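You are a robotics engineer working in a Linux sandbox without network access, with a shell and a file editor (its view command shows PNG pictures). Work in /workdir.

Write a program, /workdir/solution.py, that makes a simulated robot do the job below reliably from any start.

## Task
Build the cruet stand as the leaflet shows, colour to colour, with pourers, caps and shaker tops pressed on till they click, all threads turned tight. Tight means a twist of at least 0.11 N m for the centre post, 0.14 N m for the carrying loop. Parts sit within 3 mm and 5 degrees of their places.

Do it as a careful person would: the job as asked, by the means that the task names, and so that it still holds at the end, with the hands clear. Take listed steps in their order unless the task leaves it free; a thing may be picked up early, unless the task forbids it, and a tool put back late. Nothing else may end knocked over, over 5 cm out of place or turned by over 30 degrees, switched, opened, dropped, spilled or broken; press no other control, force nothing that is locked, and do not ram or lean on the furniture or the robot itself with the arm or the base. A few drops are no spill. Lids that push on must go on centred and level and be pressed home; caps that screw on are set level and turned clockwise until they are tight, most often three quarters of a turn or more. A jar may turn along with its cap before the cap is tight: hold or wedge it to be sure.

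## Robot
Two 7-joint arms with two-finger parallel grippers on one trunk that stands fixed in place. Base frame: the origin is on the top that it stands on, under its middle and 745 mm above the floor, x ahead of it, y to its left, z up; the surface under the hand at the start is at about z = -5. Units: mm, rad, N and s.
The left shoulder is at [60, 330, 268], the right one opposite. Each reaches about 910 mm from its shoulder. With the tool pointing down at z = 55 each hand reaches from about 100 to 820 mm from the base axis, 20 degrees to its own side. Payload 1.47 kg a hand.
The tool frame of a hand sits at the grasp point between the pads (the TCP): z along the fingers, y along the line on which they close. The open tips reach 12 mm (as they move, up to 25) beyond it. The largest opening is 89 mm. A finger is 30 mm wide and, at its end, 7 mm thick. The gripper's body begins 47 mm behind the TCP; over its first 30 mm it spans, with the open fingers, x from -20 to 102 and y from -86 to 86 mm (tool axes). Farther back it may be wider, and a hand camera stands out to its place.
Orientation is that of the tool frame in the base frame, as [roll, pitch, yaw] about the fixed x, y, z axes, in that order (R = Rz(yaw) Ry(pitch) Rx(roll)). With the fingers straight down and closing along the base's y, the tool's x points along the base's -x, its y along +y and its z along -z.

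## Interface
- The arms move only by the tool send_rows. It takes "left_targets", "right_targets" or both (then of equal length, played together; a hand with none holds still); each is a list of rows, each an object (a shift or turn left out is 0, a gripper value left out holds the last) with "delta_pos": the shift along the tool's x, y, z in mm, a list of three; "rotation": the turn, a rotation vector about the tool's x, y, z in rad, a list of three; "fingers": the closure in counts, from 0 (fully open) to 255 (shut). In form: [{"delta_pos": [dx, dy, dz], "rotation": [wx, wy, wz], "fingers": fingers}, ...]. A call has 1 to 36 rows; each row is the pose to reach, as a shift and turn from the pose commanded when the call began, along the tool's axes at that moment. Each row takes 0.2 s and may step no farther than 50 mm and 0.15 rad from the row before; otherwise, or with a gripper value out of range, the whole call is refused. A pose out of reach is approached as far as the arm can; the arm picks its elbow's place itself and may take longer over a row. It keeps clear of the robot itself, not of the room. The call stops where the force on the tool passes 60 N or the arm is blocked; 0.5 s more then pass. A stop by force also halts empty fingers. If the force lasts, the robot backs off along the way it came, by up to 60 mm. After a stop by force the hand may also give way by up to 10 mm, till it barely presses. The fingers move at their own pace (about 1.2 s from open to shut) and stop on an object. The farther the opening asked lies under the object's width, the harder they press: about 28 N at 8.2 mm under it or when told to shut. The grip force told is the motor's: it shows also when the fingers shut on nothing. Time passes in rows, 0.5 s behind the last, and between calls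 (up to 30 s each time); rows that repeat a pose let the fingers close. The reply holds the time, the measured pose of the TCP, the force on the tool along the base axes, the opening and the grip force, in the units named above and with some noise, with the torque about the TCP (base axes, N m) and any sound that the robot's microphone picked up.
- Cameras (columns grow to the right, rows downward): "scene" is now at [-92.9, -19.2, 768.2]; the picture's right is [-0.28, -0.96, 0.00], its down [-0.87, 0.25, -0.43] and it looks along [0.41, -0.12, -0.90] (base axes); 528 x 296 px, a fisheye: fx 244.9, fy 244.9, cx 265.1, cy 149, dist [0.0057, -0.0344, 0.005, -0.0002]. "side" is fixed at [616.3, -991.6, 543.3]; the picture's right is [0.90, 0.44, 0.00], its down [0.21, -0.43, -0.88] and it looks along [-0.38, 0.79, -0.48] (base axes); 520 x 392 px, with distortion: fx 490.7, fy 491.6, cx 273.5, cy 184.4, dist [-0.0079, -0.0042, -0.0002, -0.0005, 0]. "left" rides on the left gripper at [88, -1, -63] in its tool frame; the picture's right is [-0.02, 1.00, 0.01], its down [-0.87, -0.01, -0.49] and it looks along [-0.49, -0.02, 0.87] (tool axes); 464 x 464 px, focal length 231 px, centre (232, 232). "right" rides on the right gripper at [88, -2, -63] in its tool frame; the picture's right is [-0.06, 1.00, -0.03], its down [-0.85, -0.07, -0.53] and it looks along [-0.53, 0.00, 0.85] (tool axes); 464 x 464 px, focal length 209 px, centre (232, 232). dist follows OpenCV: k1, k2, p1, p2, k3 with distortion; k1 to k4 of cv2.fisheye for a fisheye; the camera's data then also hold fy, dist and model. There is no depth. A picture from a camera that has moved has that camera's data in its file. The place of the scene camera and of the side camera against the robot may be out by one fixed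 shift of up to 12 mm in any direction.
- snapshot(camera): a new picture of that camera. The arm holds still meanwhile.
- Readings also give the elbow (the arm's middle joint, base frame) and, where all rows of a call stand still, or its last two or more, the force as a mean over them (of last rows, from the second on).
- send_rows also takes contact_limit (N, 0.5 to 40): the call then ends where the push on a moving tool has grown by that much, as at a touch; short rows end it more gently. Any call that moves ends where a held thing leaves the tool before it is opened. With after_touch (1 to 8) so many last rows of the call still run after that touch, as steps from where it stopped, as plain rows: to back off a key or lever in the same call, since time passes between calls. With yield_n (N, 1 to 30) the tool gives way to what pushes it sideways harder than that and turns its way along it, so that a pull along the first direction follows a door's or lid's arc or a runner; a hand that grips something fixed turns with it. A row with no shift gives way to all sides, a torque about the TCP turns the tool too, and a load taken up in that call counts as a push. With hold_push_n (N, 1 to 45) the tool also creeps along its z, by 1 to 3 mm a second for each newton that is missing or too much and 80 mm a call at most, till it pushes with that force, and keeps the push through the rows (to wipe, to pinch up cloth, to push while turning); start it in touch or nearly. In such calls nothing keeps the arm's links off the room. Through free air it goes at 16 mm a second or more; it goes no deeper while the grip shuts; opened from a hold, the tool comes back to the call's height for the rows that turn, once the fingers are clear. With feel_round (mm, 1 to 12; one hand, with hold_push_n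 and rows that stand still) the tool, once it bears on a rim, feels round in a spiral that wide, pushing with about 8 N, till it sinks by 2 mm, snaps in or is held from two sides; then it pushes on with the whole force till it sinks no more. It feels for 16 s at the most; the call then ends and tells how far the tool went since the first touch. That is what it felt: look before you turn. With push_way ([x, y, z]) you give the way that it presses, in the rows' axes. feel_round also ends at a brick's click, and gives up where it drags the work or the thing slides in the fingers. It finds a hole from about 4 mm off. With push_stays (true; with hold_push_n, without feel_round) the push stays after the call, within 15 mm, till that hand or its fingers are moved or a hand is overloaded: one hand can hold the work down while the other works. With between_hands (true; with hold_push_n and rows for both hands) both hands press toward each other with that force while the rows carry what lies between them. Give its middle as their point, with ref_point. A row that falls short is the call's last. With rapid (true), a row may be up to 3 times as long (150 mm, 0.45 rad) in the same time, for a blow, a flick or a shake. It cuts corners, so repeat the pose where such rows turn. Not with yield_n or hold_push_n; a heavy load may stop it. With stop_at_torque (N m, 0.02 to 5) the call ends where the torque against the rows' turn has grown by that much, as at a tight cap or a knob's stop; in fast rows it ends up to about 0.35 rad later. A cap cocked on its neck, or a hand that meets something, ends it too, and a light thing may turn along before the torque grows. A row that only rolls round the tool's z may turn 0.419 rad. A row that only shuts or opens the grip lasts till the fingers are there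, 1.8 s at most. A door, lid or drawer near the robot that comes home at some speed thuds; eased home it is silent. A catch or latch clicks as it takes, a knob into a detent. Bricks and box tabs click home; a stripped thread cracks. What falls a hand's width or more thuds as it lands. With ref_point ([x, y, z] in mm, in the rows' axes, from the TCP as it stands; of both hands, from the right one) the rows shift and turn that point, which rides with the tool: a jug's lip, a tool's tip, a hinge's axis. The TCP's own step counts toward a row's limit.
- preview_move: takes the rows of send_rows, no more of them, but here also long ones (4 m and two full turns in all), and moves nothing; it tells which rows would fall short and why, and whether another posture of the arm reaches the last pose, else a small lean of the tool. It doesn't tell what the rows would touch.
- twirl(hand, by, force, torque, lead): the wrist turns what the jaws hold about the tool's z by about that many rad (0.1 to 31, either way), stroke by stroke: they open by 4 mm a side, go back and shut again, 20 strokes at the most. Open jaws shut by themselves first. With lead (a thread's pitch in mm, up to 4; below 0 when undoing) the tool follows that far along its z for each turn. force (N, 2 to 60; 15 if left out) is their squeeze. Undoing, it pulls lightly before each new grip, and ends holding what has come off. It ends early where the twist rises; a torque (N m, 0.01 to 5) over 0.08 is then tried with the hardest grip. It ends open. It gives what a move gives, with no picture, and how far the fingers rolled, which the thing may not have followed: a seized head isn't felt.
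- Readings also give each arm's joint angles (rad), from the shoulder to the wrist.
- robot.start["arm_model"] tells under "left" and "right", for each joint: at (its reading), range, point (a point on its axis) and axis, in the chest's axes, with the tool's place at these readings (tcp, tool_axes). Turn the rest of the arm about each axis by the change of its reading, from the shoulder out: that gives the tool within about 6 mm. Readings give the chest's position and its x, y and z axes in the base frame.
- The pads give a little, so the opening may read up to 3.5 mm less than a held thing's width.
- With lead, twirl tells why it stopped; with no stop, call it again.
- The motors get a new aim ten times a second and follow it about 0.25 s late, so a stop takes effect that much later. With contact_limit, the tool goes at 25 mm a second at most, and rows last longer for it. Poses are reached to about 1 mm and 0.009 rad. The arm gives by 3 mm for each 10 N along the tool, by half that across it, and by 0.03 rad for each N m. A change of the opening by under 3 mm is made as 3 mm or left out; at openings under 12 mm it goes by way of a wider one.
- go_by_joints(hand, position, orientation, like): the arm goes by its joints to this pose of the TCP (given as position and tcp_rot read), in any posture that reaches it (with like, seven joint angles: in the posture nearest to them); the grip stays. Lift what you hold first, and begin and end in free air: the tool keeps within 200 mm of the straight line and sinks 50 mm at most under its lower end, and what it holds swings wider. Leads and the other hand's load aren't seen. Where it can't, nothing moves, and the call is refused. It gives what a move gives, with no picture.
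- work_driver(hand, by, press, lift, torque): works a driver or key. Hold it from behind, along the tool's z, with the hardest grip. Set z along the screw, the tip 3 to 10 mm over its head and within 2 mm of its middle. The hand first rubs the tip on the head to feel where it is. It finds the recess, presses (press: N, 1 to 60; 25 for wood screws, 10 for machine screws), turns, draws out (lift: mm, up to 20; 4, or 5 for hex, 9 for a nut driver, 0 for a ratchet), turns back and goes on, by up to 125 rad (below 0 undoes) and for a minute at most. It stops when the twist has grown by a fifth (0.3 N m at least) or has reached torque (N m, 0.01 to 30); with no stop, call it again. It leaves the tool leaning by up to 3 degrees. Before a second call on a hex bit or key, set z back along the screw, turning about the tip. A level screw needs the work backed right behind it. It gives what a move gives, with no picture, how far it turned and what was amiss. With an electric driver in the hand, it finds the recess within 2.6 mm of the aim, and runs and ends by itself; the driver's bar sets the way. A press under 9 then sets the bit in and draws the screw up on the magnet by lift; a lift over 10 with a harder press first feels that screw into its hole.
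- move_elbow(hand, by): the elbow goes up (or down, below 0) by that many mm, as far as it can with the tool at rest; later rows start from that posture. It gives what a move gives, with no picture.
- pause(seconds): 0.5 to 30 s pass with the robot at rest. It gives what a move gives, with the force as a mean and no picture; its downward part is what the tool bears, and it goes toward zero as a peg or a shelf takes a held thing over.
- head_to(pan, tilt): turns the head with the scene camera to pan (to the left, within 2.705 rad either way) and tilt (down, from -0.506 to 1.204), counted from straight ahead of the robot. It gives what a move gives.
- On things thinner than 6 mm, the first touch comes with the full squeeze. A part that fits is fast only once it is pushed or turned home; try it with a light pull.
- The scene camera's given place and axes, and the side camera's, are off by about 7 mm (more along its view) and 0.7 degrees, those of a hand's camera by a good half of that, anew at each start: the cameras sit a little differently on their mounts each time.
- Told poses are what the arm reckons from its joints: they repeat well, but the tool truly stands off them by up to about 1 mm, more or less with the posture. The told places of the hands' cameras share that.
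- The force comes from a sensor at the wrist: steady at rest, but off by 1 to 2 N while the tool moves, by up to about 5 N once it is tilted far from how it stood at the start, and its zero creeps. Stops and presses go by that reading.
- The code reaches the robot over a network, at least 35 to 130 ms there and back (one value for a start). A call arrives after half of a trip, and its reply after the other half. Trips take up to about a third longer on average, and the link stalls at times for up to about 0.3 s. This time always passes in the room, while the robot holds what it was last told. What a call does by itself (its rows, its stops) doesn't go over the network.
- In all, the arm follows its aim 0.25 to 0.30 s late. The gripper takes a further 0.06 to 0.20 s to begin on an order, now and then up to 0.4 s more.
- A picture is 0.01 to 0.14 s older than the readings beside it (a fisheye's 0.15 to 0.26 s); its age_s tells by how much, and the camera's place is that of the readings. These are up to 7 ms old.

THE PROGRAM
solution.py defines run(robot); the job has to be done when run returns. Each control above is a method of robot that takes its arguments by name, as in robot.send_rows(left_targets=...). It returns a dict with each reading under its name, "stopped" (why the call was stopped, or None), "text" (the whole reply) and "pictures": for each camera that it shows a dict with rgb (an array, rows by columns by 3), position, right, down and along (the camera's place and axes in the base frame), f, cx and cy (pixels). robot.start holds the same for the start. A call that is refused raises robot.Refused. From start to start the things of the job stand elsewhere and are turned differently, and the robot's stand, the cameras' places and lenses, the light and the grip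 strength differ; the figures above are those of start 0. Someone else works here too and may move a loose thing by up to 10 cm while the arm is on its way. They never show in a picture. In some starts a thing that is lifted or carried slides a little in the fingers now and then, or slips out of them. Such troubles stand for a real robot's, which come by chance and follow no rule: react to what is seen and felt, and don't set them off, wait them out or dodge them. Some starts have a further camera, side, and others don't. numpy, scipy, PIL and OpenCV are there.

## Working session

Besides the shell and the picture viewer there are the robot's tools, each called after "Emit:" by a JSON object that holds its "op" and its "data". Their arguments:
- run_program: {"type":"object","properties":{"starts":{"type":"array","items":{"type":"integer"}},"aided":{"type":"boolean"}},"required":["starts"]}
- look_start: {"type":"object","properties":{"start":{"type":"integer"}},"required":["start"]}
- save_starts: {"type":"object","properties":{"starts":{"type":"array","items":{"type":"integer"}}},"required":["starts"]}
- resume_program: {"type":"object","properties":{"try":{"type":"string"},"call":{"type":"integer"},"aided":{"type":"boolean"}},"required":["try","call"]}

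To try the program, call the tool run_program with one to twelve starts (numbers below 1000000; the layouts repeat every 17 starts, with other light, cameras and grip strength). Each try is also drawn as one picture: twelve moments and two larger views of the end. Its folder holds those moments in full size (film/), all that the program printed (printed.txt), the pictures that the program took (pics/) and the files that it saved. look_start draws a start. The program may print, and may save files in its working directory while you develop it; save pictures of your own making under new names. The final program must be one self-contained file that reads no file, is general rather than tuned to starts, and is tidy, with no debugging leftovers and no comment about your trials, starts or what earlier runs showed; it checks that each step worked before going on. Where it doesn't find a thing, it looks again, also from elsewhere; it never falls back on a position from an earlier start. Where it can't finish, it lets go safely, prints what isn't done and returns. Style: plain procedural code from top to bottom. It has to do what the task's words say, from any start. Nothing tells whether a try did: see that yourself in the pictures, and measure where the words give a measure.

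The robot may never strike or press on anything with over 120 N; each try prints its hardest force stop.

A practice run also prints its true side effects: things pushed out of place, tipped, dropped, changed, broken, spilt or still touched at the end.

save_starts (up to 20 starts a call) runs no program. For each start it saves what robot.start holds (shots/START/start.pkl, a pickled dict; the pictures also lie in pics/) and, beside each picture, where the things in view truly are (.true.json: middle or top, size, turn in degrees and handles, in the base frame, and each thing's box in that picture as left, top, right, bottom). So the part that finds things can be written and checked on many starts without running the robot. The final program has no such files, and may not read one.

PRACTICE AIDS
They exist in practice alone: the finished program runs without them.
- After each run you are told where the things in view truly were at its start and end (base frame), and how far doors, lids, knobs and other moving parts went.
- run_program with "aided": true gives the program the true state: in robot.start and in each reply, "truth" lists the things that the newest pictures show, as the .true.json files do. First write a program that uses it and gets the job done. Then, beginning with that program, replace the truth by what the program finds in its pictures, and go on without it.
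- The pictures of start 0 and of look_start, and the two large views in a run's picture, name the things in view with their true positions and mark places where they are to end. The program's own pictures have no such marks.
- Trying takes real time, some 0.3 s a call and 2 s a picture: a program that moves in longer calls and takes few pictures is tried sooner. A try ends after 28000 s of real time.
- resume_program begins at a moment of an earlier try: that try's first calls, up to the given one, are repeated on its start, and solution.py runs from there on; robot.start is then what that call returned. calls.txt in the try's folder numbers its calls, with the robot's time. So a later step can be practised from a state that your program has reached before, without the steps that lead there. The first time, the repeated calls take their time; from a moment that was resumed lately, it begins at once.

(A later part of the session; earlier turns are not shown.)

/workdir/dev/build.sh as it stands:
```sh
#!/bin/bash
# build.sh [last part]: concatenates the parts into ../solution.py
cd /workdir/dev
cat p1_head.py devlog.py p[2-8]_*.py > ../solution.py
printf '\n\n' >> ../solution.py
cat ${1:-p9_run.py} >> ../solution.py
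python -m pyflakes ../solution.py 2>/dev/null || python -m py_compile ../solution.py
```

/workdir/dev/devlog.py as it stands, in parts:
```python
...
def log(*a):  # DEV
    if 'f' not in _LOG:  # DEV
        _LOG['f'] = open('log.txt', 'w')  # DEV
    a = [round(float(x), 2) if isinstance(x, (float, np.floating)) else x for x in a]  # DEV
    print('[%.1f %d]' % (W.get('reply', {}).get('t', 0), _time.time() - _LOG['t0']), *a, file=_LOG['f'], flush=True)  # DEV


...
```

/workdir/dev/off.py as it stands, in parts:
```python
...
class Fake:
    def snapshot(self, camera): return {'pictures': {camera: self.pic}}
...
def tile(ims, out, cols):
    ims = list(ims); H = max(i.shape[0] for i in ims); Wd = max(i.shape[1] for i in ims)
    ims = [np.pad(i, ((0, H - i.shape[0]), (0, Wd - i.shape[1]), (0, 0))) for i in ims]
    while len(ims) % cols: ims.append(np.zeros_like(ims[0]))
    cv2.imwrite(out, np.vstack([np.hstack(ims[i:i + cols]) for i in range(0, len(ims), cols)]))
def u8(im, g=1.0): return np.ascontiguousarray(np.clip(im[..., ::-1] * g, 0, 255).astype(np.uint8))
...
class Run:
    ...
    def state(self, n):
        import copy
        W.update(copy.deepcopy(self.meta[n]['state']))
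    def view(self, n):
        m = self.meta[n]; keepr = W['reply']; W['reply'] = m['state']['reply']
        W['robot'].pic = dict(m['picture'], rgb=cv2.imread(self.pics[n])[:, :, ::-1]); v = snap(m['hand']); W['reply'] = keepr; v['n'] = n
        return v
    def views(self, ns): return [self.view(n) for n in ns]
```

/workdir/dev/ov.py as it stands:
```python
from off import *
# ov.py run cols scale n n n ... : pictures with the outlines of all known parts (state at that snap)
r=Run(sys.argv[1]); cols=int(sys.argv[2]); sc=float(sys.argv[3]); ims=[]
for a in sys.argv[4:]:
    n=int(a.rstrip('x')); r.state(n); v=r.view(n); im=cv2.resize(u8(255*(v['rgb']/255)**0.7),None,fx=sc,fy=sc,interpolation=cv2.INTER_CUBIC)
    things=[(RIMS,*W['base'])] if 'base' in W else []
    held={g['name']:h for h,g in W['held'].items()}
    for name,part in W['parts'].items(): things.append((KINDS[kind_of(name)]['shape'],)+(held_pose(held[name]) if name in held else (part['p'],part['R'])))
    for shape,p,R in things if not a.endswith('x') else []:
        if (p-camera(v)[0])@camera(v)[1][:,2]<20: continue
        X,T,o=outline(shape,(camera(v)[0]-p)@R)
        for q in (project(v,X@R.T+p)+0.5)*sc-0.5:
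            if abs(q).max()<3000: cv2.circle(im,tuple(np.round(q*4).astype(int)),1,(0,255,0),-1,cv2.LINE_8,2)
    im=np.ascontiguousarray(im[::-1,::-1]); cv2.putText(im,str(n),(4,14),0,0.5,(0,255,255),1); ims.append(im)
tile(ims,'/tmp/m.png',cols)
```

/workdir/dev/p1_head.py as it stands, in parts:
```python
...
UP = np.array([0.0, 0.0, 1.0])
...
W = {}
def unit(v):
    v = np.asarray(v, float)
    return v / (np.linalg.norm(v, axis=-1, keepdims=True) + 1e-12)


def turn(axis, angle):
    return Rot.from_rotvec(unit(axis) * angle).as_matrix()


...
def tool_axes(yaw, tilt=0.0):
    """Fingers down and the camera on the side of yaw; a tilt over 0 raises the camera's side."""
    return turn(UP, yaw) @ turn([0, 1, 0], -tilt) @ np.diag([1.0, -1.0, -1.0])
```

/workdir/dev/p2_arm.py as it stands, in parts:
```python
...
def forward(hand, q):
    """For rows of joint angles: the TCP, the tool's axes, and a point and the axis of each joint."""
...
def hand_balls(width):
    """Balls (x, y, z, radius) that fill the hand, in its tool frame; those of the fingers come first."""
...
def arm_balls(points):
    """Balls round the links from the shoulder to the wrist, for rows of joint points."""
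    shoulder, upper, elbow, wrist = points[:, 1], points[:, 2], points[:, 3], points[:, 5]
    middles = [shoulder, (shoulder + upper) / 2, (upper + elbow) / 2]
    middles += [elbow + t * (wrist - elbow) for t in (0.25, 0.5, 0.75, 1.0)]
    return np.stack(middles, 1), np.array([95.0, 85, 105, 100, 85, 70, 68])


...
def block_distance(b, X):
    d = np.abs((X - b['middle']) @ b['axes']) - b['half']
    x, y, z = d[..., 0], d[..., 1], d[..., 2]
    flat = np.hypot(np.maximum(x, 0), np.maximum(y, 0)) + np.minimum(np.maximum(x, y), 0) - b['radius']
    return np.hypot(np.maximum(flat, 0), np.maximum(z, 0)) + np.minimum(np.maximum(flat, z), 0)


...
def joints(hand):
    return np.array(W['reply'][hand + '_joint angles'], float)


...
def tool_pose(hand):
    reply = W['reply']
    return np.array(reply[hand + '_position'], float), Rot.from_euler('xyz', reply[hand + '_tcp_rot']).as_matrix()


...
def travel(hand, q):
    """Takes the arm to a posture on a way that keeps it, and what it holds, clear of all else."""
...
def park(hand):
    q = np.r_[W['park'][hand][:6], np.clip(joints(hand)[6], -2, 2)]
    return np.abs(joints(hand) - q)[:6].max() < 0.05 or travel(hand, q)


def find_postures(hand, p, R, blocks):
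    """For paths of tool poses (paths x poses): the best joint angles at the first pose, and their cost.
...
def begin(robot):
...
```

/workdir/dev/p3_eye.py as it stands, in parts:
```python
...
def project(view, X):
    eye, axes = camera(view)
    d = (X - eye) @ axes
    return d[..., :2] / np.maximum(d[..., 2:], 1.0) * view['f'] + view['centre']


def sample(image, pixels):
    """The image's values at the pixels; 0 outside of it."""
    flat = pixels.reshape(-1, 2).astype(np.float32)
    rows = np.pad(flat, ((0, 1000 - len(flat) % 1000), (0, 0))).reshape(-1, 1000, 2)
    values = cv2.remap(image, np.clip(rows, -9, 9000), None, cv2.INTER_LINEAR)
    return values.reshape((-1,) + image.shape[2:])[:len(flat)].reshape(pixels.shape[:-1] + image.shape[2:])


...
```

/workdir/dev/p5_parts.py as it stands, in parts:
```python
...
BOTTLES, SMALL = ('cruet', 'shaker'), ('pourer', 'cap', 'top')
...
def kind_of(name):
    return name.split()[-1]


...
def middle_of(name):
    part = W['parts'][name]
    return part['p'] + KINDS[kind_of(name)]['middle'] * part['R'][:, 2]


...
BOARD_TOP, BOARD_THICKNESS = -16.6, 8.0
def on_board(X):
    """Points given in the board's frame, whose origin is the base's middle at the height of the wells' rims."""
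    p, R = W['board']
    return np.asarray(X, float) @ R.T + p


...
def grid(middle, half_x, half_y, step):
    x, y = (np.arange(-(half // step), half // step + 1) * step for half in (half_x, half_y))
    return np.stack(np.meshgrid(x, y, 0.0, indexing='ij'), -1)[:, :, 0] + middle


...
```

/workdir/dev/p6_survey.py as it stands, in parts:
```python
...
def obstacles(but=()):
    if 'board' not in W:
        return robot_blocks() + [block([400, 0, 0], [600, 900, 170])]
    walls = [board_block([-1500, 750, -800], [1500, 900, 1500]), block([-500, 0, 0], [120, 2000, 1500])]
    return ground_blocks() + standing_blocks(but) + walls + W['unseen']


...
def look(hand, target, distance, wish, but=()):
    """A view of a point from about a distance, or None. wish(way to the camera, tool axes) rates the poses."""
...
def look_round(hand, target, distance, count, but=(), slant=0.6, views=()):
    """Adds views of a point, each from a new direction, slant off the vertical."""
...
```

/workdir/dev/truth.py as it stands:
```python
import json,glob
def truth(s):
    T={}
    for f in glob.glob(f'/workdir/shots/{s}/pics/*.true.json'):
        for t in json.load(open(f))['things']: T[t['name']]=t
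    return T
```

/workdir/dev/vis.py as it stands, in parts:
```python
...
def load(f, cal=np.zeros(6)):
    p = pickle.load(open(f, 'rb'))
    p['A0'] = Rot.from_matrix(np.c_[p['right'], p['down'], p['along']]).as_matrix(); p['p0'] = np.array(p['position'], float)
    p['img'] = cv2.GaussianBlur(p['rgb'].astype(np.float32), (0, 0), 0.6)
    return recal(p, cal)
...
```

View /workdir/runs/021_start25/film.png

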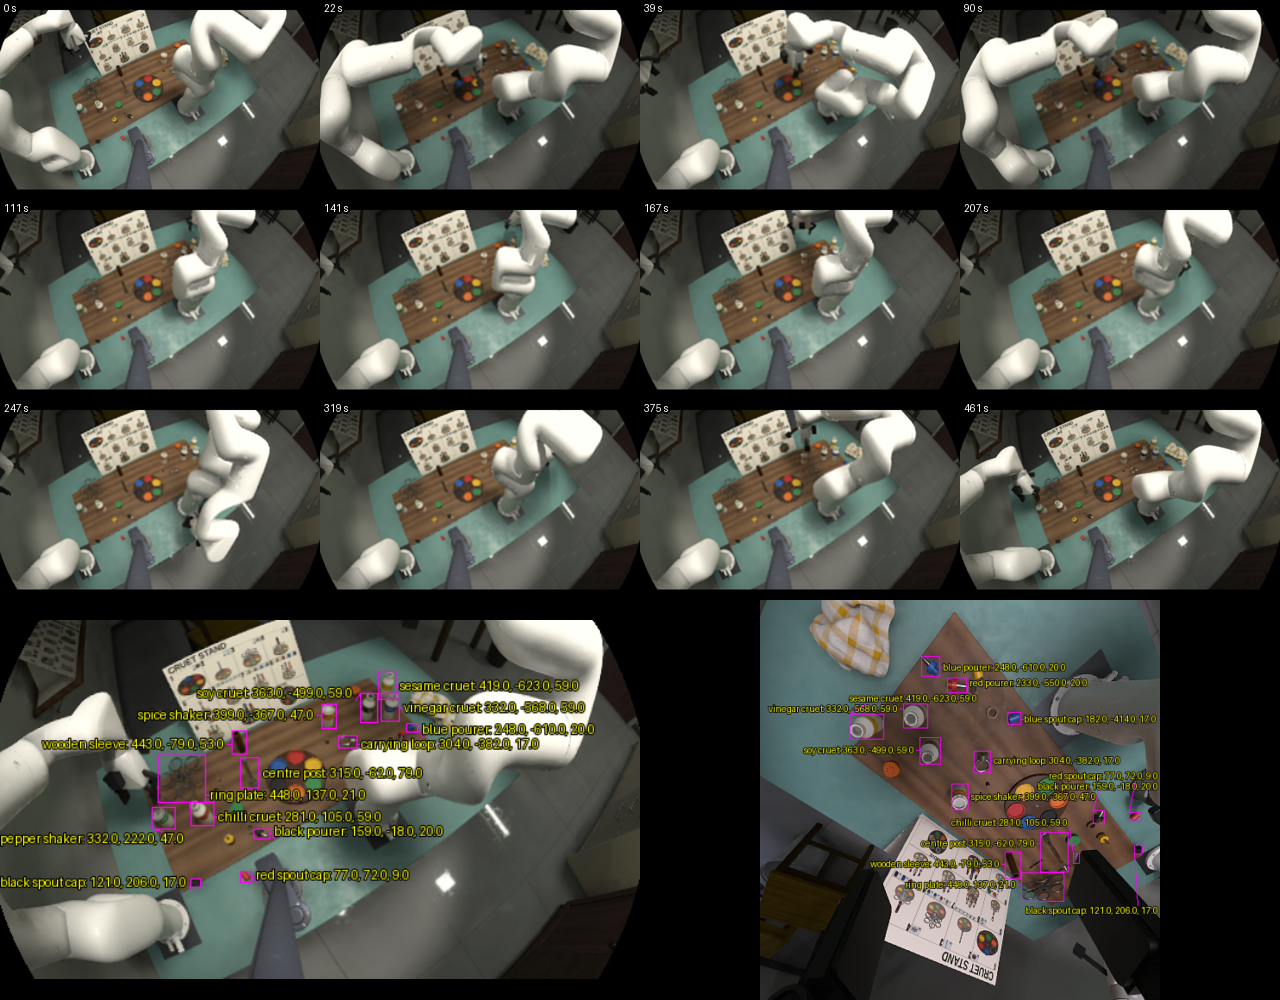

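```bash
cd /workdir/dev; cat > c6.py <<'EOF'
from off import *
r=Run('021_start25'); r.state(17); q0=joints('left'); r.state(18); q1=joints('left'); print(q0,q1,joints('right'))
for t in np.linspace(0,1,6):
    tcp,ax,pts,_=forward('left',q0+t*(q1-q0)); print(tcp[0].round(),pts[0,[3,5]].round().tolist(),((pts[0,3]-W['board'][0])@W['board'][1]).round())
r=Run('021_start33'); r.state(79); print(joints('right'),tool_pose('right')[0]); print(W['fixtures'][0], W['board'][0]); r.state(80); print(joints('right'),tool_pose('right'))
print({k:middle_of(k).round().tolist() for k in W['parts'] if kind_of(k) in BOTTLES})
EOF
python c6.py; ./lg ../runs/021_start25 | grep "stopped" | cut -c90-400; python ov.py 021_start33 3 1.0 80 81 82
```

```text
[ 0.77 -0.3   0.25  2.39  0.38  1.26 -2.3 ] [ 0.04 -0.97 -0.05  2.8   0.13  1.61 -2.62] [-0.3  -0.58 -0.17  1.91 -0.1   1.8   1.98]
[175.  13. 208.] [[24.0, 347.0, 563.0], [211.0, 69.0, 458.0]] [-228.  538.  538.]
[215.  77. 217.] [[-8.0, 366.0, 556.0], [237.0, 130.0, 469.0]] [-259.  558.  531.]
[234. 143. 221.] [[-44.0, 376.0, 543.0], [246.0, 191.0, 475.0]] [-296.  569.  518.]
[235. 204. 222.] [[-83.0, 375.0, 526.0], [241.0, 248.0, 476.0]] [-334.  569.  501.]
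[222. 255. 218.] [[-120.0, 363.0, 503.0], [224.0, 298.0, 472.0]] [-371.  559.  478.]
[199. 293. 209.] [[-152.0, 341.0, 477.0], [199.0, 338.0, 464.0]] [-405.  537.  452.]
[-1.66  0.42 -0.08  2.08  0.71  1.43 -2.67] [ 149.  -708.2   89.6]
{'middle': array([ 654.58, -186.45,   91.89]), 'half': array([152., 214.,  38.]), 'radius': 0, 'axes': array([[ 0.64,  0.1 , -0.76],
       [-0.06,  0.99,  0.08],
       [ 0.77, -0.  ,  0.64]])} [ 277.84 -172.61   24.19]
[-0.22  0.08  0.35  2.17  0.09  0.89 -1.5 ] (array([ 523.5, -252.8,  158.7]), array([[-0.  ,  1.  , -0.  ],
       [ 0.99,  0.  ,  0.1 ],
       [ 0.1 , -0.  , -0.99]]))
{'green shaker': [440.0, -428.0, 72.0], 'orange shaker': [380.0, -485.0, 71.0], 'black cruet': [465.0, -487.0, 79.0], 'blue cruet': [315.0, -526.0, 79.0], 'red cruet': [355.0, 260.0, 77.0], 'yellow cruet': [319.0, 190.0, 77.0]}
8 0.1 the left forearm leant on something, up to 41 N hardest press of base, trunk or arm so far: 33 N stopped: the arm was blocked
```

View /tmp/m.png

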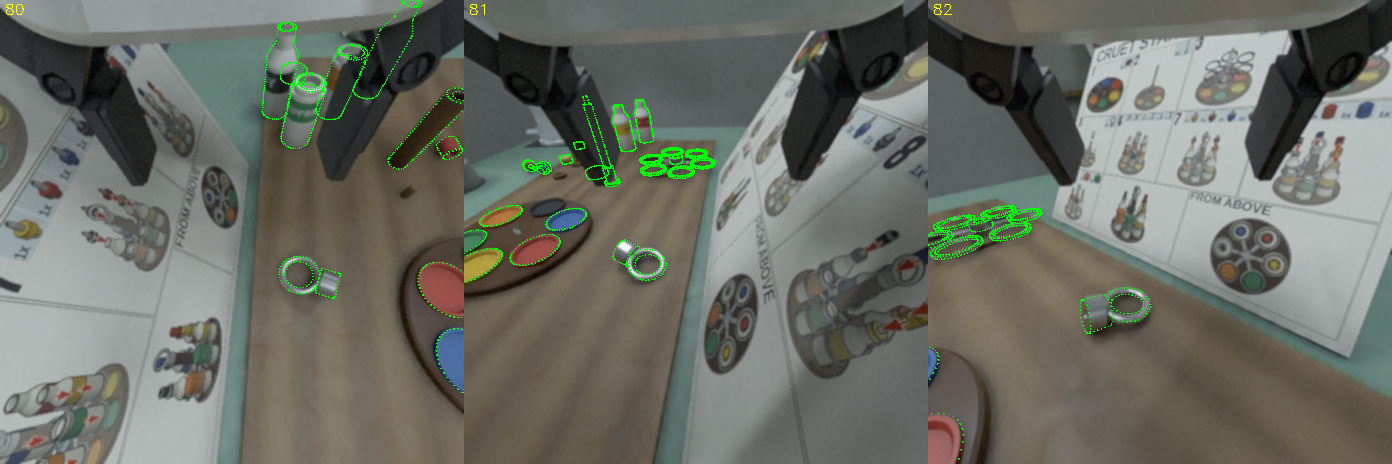

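```bash
cd /workdir/dev; cat > c6.py <<'EOF'
from off import *
import off
def fake(hand,q):
    tcp,ax,pts,_=forward(hand,q); B=hand_balls(89); X=B[:,:3]@ax[0].T+tcp[0]
    near=sorted((round(float((block_distance(b,X)-B[:,3]).min())),b['middle'].round().tolist()) for b in obstacles())[:3]
    print(q,tcp[0].round(),'z',ax[0,:,2],'x',ax[0,:,0],'elbow',pts[0,3].round(),'wrist',pts[0,5].round(),near); return False
off.travel=fake; off.park=lambda h: True
r=Run('021_start25'); r.state(17); look('left',on_board([-110,450,BOARD_TOP]),290,lambda way,R:20*(1-way[:,2]))
r=Run('021_start33'); r.state(80); U=W['unseen']; r.state(79); W['unseen']=U; print(U[0]['middle']); look_round('right',U[0]['middle'],230,1,slant=0.35)
EOF
python c6.py; grep -A12 "snap 79" ../runs/021_start33/log.txt | cut -c1-90 | tail -4
```

```text
[ 0.5  -0.84 -0.18  2.73  0.    1.57 -2.74] [206. 263. 209.] z [-0.34  0.   -0.94] x [-0.94  0.    0.34] elbow [-98. 426. 502.] wrist [225. 293. 465.] [(38, [344.0, -186.0, 80.0]), (44, [60.0, 330.0, 134.0]), (185, [321.0, -181.0, -2.0])]
[ 0.01 -0.97 -0.03  2.8   0.15  1.62 -2.64] [198. 294. 209.] z [-0.3  -0.17 -0.94] x [-0.81 -0.47  0.34] elbow [-152.  333.  477.] wrist [199. 336. 464.] [(38, [344.0, -186.0, 80.0]), (42, [60.0, 330.0, 134.0]), (178, [243.0, 641.0, 358.0])]
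[ 0.5  -0.84 -0.15  2.53  0.02  1.77 -2.72] [206. 263. 281.] z [-0.34  0.   -0.94] x [-0.94  0.    0.34] elbow [-98. 426. 502.] wrist [226. 294. 537.] [(74, [60.0, 330.0, 134.0]), (111, [344.0, -186.0, 80.0]), (212, [243.0, 641.0, 358.0])]
[ 0.05 -0.85 -0.06  2.25  0.15  2.04 -2.55] [198. 294. 383.] z [-0.3  -0.17 -0.94] x [-0.81 -0.47  0.34] elbow [-125.  343.  501.] wrist [199. 343. 636.] [(116, [60.0, 330.0, 134.0]), (178, [243.0, 641.0, 358.0]), (212, [344.0, -186.0, 80.0])]
[ 0.5  -0.76 -0.13  2.19  0.06  2.02 -2.71] [206. 263. 383.] z [-0.34  0.   -0.94] x [-0.94  0.    0.34] elbow [-81. 414. 517.] wrist [226. 295. 638.] [(131, [60.0, 330.0, 134.0]), (212, [243.0, 641.0, 358.0]), (212, [344.0, -186.0, 80.0])]
[ 0.29 -0.94  0.2   2.58  0.14  1.64 -0.13] [212. 224. 277.] z [-0.13  0.07 -0.99] x [ 0.86 -0.49 -0.15] elbow [-141.  379.  482.] wrist [175. 235. 533.] [(108, [344.0, -186.0, 80.0]), (115, [60.0, 330.0, 134.0]), (186, [-35.0, 0.0, 450.0])]
[ 0.34 -0.3   0.19  2.01  0.05  1.78 -0.01] [314. 166. 334.] z [-0.3   0.17 -0.94] x [ 0.81 -0.47 -0.34] elbow [ 22. 333. 563.] wrist [325. 158. 592.] [(163, [344.0, -186.0, 80.0]), (202, [739.0, -173.0, 125.0]), (238, [60.0, 330.0, 134.0])]
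[-0.04 -0.35  0.18  2.05  0.1   1.78  0.12] [340. 263. 334.] z [-0.34  0.   -0.94] x [ 0.94  0.   -0.34] elbow [  7. 319. 561.] wrist [354. 272. 592.] [(163, [344.0, -186.0, 80.0]), (188, [739.0, -173.0, 125.0]), (216, [60.0, 330.0, 134.0])]
[-0.2  -0.47 -0.02  2.16  0.1   1.79  0.31] [314. 360. 334.] z [-0.3  -0.17 -0.94] x [ 0.81  0.47 -0.34] elbow [-24. 314. 553.] wrist [317. 389. 591.] [(115, [243.0, 641.0, 358.0]), (163, [344.0, -186.0, 80.0]), (178, [60.0, 330.0, 134.0])]
[ 523.57 -227.53    7.61]
[-0.55  0.29  0.28  2.1   0.68  1.09 -2.27] [ 524. -333.  119.] z [ 0.    0.64 -0.76] x [0.   0.76 0.64] elbow [ 181. -387.  534.] wrist [ 466. -455.  339.] [(18, [655.0, -186.0, 92.0]), (36, [703.0, -191.0, 68.0]), (54, [524.0, -228.0, 8.0])]
[-0.25  0.08  0.39  2.17  0.09  0.89 -1.49] [ 524. -252.  159.] z [ 0.   0.1 -1. ] x [0.  1.  0.1] elbow [ 135. -329.  556.] wrist [ 448. -282.  404.] [(52, [655.0, -186.0, 92.0]), (74, [703.0, -191.0, 68.0]), (99, [524.0, -228.0, 8.0])]
[-0.24  0.16  0.39  2.06  0.04  0.97 -1.97] [ 536. -249.  159.] z [-0.05  0.09 -1.  ] x [-0.5   0.86  0.1 ] elbow [ 156. -333.  550.] wrist [ 473. -279.  408.] [(46, [655.0, -186.0, 92.0]), (68, [703.0, -191.0, 68.0]), (99, [524.0, -228.0, 8.0])]
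[-0.37  0.11  0.33  2.18  0.4   0.91 -1.87] [ 524. -289.  148.] z [ 0.    0.34 -0.94] x [0.   0.94 0.34] elbow [ 142. -344.  554.] wrist [ 451. -352.  388.] [(41, [655.0, -186.0, 92.0]), (64, [703.0, -191.0, 68.0]), (86, [524.0, -228.0, 8.0])]
[-0.28 -0.1   0.29  2.45  0.54  0.67 -1.45] [ 493. -280.  148.] z [ 0.17  0.3  -0.94] x [0.47 0.81 0.34] elbow [  84. -321.  565.] wrist [ 381. -324.  377.] [(70, [655.0, -186.0, 92.0]), (86, [524.0, -228.0, 8.0]), (100, [703.0, -191.0, 68.0])]
[-0.36  0.33  0.37  1.88  0.21  1.14 -2.2 ] [ 554. -280.  148.] z [-0.17  0.3  -0.94] x [-0.47  0.81  0.34] elbow [ 198. -361.  530.] wrist [ 522. -348.  395.] [(23, [655.0, -186.0, 92.0]), (44, [703.0, -191.0, 68.0]), (86, [524.0, -228.0, 8.0])]
[-0.35  0.02  0.29  2.11  0.39  1.07 -1.83] [ 524. -289.  206.] z [ 0.    0.34 -0.94] x [0.   0.94 0.34] elbow [ 119. -335.  560.] wrist [ 450. -355.  444.] [(78, [655.0, -186.0, 92.0]), (90, [703.0, -191.0, 68.0]), (143, [524.0, -228.0, 8.0])]
[-0.28 -0.2   0.26  2.38  0.49  0.84 -1.37] [ 493. -280.  206.] z [ 0.17  0.3  -0.94] x [0.47 0.81 0.34] elbow [  54. -314.  565.] wrist [ 379. -329.  432.] [(107, [655.0, -186.0, 92.0]), (120, [703.0, -191.0, 68.0]), (143, [524.0, -228.0, 8.0])]
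[-0.34  0.26  0.34  1.8   0.22  1.28 -2.18] [ 554. -280.  206.] z [-0.17  0.3  -0.94] x [-0.47  0.81  0.34] elbow [ 182. -354.  539.] wrist [ 522. -350.  452.] [(59, [655.0, -186.0, 92.0]), (72, [703.0, -191.0, 68.0]), (143, [524.0, -228.0, 8.0])]
[313.1 365]    . right [ 461.1 -263.5  142.3] e [ 0.07  0.13 -0.57] F [-0.2  0.6 -0.2] T [
[313.1 365]    snap 82 right
[313.1 365] again black pourer [ 523.57 -227.53    7.61] 0.18 [ 631.57 -308.53   -0.41]
[313.1 365] again black pourer [ 523.57 -227.53    7.61] 0.08 [ 620.39 -306.66   11.89]
```

```bash
cd /workdir/dev; cat > e14.py <<'EOF'
def run(robot):
    begin(robot); out = []
    park('right'); travel('left', np.array([0.3, -0.84, -0.18, 2.3, 0., 1.9, -2.0]))
    for pan, tilt in ((1.6, 0.5), (2.3, 0.5), (-2.3, 0.5), (-1.5, 0.5)):
        robot.head_to(pan=pan, tilt=tilt); robot.pause(seconds=1); out.append(robot.snapshot(camera='scene')['pictures']['scene'])
    for yaw, p in ((2.0, [480, -60, 520]), (2.4, [560, 50, 500])):
        q, c = find_postures('right', np.array([[p]], float), tool_axes(yaw, 1.9)[None, None], obstacles()); log(q, c)
        if np.isfinite(c[0]) and travel('right', q[0]): out.append(robot.snapshot(camera='right')['pictures']['right'])
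    _pickle.dump((out, joints('left')), open('room.pkl', 'wb'))
EOF
./build.sh e14.py
```

```text
(no output)
```

Emit:
{"op": "run_program", "data": {"starts": [25], "aided": true}}

```text
start 25: the program ran to its end; ended at 21 s after 15 calls; force stops 0; side effects: none; picture: runs/022_start25/film.png
truly, at the start (base frame, mm): ring plate middle [448.0, 137.0, 21.0], turned -117.0 degrees; wooden sleeve middle [443.0, -79.0, 53.0], turned -69.0 degrees; soy cruet middle [363.0, -499.0, 59.0], turned -80.0 degrees; vinegar cruet middle [332.0, -568.0, 59.0], turned 10.0 degrees; chilli cruet middle [281.0, 105.0, 59.0], turned 94.0 degrees; sesame cruet middle [419.0, -623.0, 59.0], turned -41.0 degrees; pepper shaker middle [332.0, 222.0, 47.0], turned 150.0 degrees; spice shaker middle [399.0, -367.0, 47.0], turned -73.0 degrees; centre post middle [315.0, -62.0, 79.0], turned -119.0 degrees; carrying loop middle [304.0, -382.0, 17.0], turned 139.0 degrees; black pourer middle [159.0, -18.0, 20.0], turned 43.0 degrees; black spout cap middle [121.0, 206.0, 17.0], turned -18.0 degrees; blue pourer middle [248.0, -610.0, 20.0], turned 95.0 degrees; blue spout cap middle [182.0, -414.0, 17.0], turned 161.0 degrees; red pourer middle [233.0, -550.0, 20.0], turned -39.0 degrees; red spout cap middle [77.0, 72.0, 9.0], turned 13.0 degrees
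truly, at the end (base frame, mm): ring plate middle [448.0, 137.0, 21.0], turned -117.0 degrees; wooden sleeve middle [443.0, -79.0, 53.0], turned -69.0 degrees; soy cruet middle [363.0, -499.0, 59.0], turned -80.0 degrees; vinegar cruet middle [332.0, -568.0, 59.0], turned 10.0 degrees; chilli cruet middle [281.0, 105.0, 59.0], turned 94.0 degrees; sesame cruet middle [419.0, -623.0, 59.0], turned -41.0 degrees; pepper shaker middle [332.0, 222.0, 47.0], turned 150.0 degrees; spice shaker middle [399.0, -367.0, 47.0], turned -73.0 degrees; centre post middle [315.0, -62.0, 79.0], turned -119.0 degrees; carrying loop middle [304.0, -382.0, 17.0], turned 139.0 degrees; black pourer middle [159.0, -18.0, 20.0], turned 43.0 degrees; black spout cap middle [121.0, 206.0, 17.0], turned -18.0 degrees; blue pourer middle [248.0, -610.0, 20.0], turned 95.0 degrees; blue spout cap middle [182.0, -414.0, 17.0], turned 161.0 degrees; red pourer middle [233.0, -550.0, 20.0], turned -39.0 degrees; red spout cap middle [77.0, 72.0, 9.0], turned 13.0 degrees
```

```bash
cd /workdir/dev; cat > c7.py <<'EOF'
from off import *
r=Run('021_start25'); r.state(30); pics,q=pickle.load(open('../runs/022_start25/room.pkl','rb')); ims=[]
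def proj(p,X):
    d=(X-np.array(p['position']))@np.c_[p['right'],p['down'],p['along']]
    if p['rgb'].shape[0]==464: return d[:,:2]/np.maximum(d[:,2:],1)*p['f']+[p['cx'],p['cy']]
    rr=np.hypot(d[:,0],d[:,1]); th=np.arctan2(rr,d[:,2]); k=p['dist']; td=th*(1+k[0]*th**2+k[1]*th**4+k[2]*th**6+k[3]*th**8); td[th>1.4]=99
    return d[:,:2]/rr[:,None]*td[:,None]*p['f']+[p['cx'],p['cy']]
M,rad=arm_balls(forward('left',q)[2])
for p in pics:
    im=cv2.resize(u8(255*(p['rgb']/255)**0.6),None,fx=1.3,fy=1.3)
    for X,c in [(on_board([[x,y,z] for x in range(-900,900,15)]),c) for y,z,c in ((770,-770,(0,255,0)),(630,-25,(0,0,255)),(770,480,(255,0,0)))]:
        for u in proj(p,X)*1.3:
            if abs(u).max()<3000: cv2.circle(im,tuple(u.astype(int)),1,c,-1)
    for m,ra in zip(M[0],rad):
        w=unit(m-p['position']); a=unit(np.cross(w,UP)); b=np.cross(w,a)
        for u in proj(p,np.array([m+ra*(np.cos(t)*a+np.sin(t)*b) for t in np.arange(0,6.28,.15)]))*1.3:
            if abs(u).max()<3000: cv2.circle(im,tuple(u.astype(int)),1,(0,255,255),-1)
    ims.append(im)
tile(ims,'/tmp/m.png',2)
EOF
python c7.py
```

```text
(no output)
```

View /tmp/m.png

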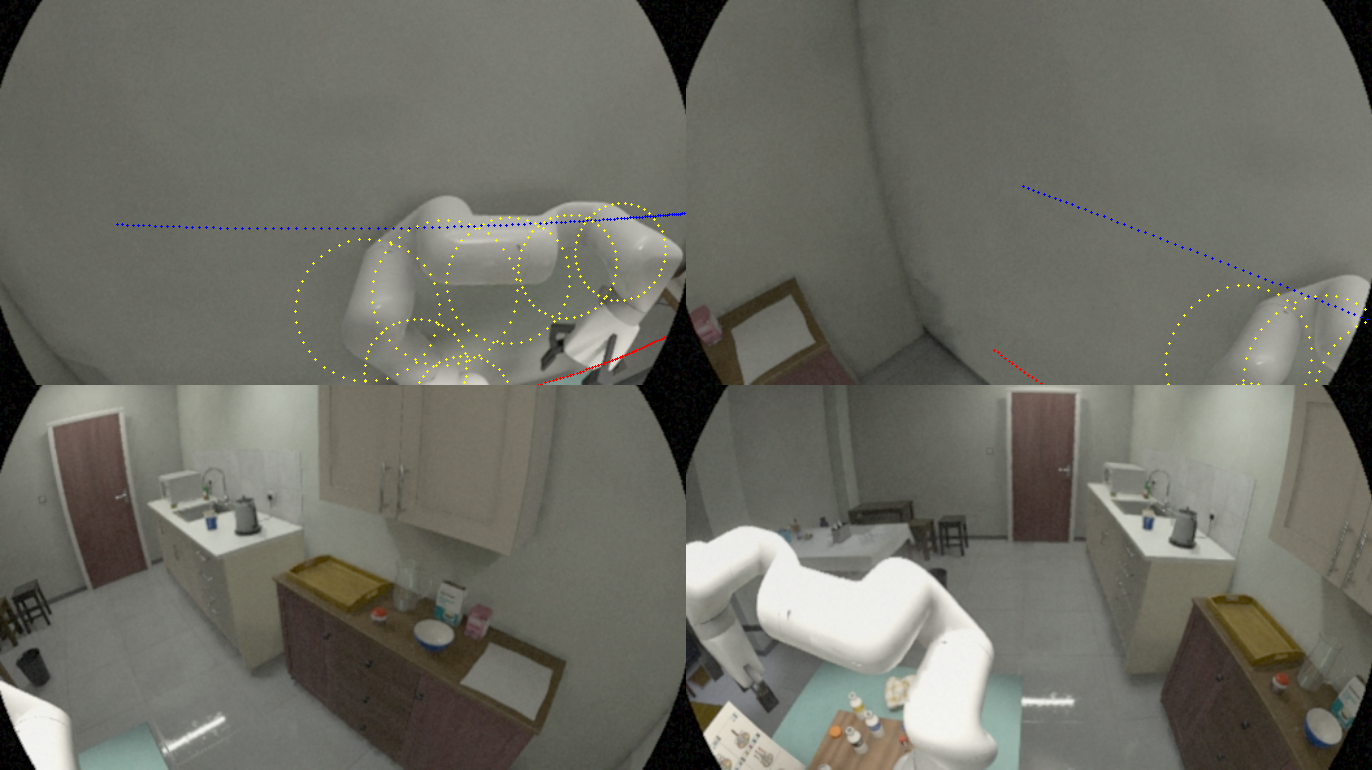

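```bash
cd /workdir/dev; cat > c8.py <<'EOF'
from off import *
r=Run('021_start25'); r.state(30); pics,q=pickle.load(open('../runs/022_start25/room.pkl','rb'))
def ray(p,u):
    v=(np.array(u)/1.3-[p['cx'],p['cy']])/p['f']; td=np.linalg.norm(v); th=td; k=p['dist']
    for _ in range(20): th=td/(1+k[0]*th**2+k[1]*th**4+k[2]*th**6+k[3]*th**8)
    return np.c_[p['right'],p['down'],p['along']]@np.r_[unit(v)*np.sin(th),np.cos(th)]
for u in ((925-686,328),(985-686,383)):
    d=ray(pics[1],u); e=np.array(pics[1]['position']); X=e+d*(-745-e[2])/d[2]; print(X,(X-W['board'][0])@W['board'][1])
q0=np.array([0.77,-0.3,0.25,2.39,0.38,1.26,-2.3]); q1=np.array([0.5,-0.84,-0.18,2.73,0,1.57,-2.74])
for t in (0.85,0.9,0.93,1):
    tcp,ax,pts,axes=forward('left',q0+t*(q1-q0)); print(tcp[0],(pts[0,3]-W['board'][0])@W['board'][1],axes[0,3]@W['board'][1],unit(pts[0,5]-pts[0,3]))
print(forward('right',np.array([0,-.2,0,2,0,1.2,0]))[3][0].round(1).tolist()); print(forward('left',np.array([0,-.2,0,2,0,1.2,0]))[3][0].round(1).tolist())
# leaflet
r=Run('021_start33'); ims=[]
for n in (80,82):
    r.state(n); v=r.view(n); im=u8(v['rgb'],1.3); b=W['fixtures'][0]
    X=np.array([[x,y,38] for x in np.linspace(-152,152,60) for y in (-214,0,214)]+[[x,y,38] for y in np.linspace(-214,214,60) for x in (-152,0,152)])@b['axes'].T+b['middle']
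    for u in project(v,X):
        if abs(u).max()<3000: cv2.circle(im,tuple(u.astype(int)),1,(0,255,0),-1)
    ims.append(im[::-1,::-1])
for n in (5,10):
    v=r.view(n); im=u8(v['rgb'],1.3)
    for u in project(v,X):
        if abs(u).max()<3000: cv2.circle(im,tuple(u.astype(int)),1,(0,255,0),-1)
    ims.append(im[::-1,::-1])
tile(ims,'/tmp/m.png',4)
R=tool_axes(np.pi/2,0.7); B=hand_balls(89); g=block_distance(b,B[:,:3]@R.T+[525,-333.8,131.5])-B[:,3]; print(g.min(),B[g.argmin()],b['axes'][:,2]@R, block_distance(b,np.array([525,-333.8,131.5])))
EOF
python c8.py
```

```text
[-1461.06   511.68  -745.  ] [-1703.81   758.67  -769.76]
[-913.62  523.28 -745.  ] [-1156.32   749.92  -769.71]
[217.04 232.83 215.16] [-324.7   615.27  491.94] [ 0.47  0.88 -0.08] [ 0.89 -0.45 -0.13]
[213.93 243.47 213.62] [-331.07  618.01  487.32] [ 0.45  0.89 -0.1 ] [ 0.9  -0.42 -0.12]
[211.85 249.64 212.58] [-334.89  619.55  484.46] [ 0.43  0.89 -0.11] [ 0.9  -0.41 -0.12]
[206.43 263.35 209.83] [-343.8   622.83  477.5 ] [ 0.4   0.91 -0.13] [ 0.92 -0.38 -0.1 ]
[[0.0, 0.0, 1.0], [0.0, 1.0, 0.0], [-0.2, -0.0, 1.0], [-0.0, 1.0, -0.0], [1.0, 0.0, -0.2], [-0.0, 1.0, 0.0], [0.1, -0.0, -1.0]]
[[0.0, 0.0, -1.0], [-0.0, 1.0, 0.0], [0.2, 0.0, -1.0], [0.0, 1.0, 0.0], [-1.0, -0.0, 0.2], [-0.0, 1.0, 0.0], [-0.1, 0.0, 1.0]]
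25.16681745099963 [-12.    48.     9.01   3.5 ] [ 0.47 -0.76 -0.44] 74.9099931677593
```

View /tmp/m.png

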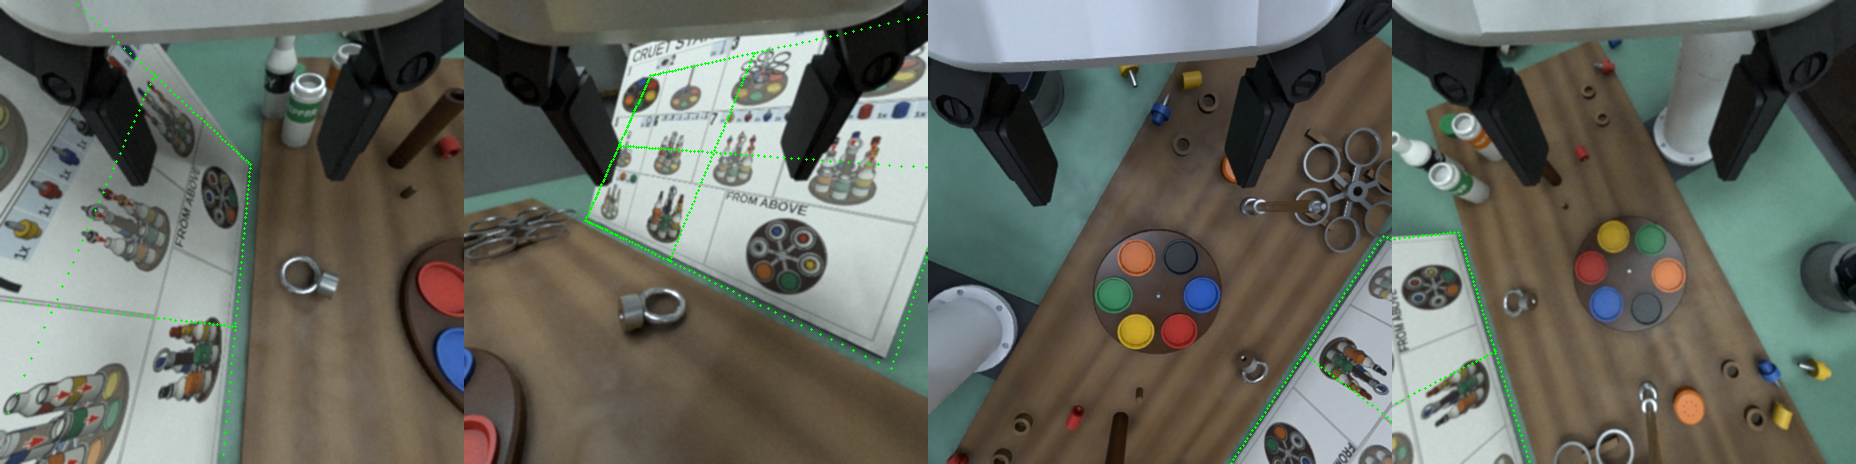

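```bash
cd /workdir/dev; cat > c9.py <<'EOF'
from off import *
ims=[]
for s in (33,25,18,22,29,24):
    r=Run('021_start%d'%s); r.state(len(r.meta)-1); b=W['fixtures'][0]; y=((b['middle']-W['board'][0])@W['board'][1])[1]
    def sheet(a,x0,step=3,hx=140,hy=200): return on_board(grid([150,0,0],hx,hy,step)@turn([0,1,0],-np.radians(a)).T+[x0,y,BOARD_TOP-8])
    vs=r.views(range(1,min(len(r.meta),70))); vs=sorted(vs,key=lambda v:-sample(v['clear'],project(v,sheet(60,253))).mean())[:8]; res=[]
    for a in range(46,76,2):
        for x0 in range(240,266,3):
            X=sheet(a,x0); I=[]
            for v in vs:
                g=sample(v['rgb'][...,2].copy(),project(v,X)); m=cv2.erode(sample(v['clear'],project(v,X)),np.ones((7,7))); I.append(m*(g/(cv2.GaussianBlur(g,(0,0),3)+5)-1))
            I=np.array(I); res.append((((I.sum(0)**2).sum()/(I**2).sum()),a,x0))
    sc,a,x0=max(res); print(s,sc,a,x0); X=sheet(a,x0,2,200,260)
    C=np.array([sample(v['clear'],project(v,X)) for v in vs])[...,None]; ims.append(u8((C*np.array([sample(v['rgb'],project(v,X)) for v in vs])).sum(0)/(C.sum(0)+.01))[::-1,::-1])
tile(ims,'/tmp/m.png',6)
EOF
python c9.py
```

```text
33 3.9797287 60 249
25 3.8851411 60 246
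18 3.539458 60 252
22 4.209552 60 243
29 4.787562 60 243
24 3.9647155 60 243
```

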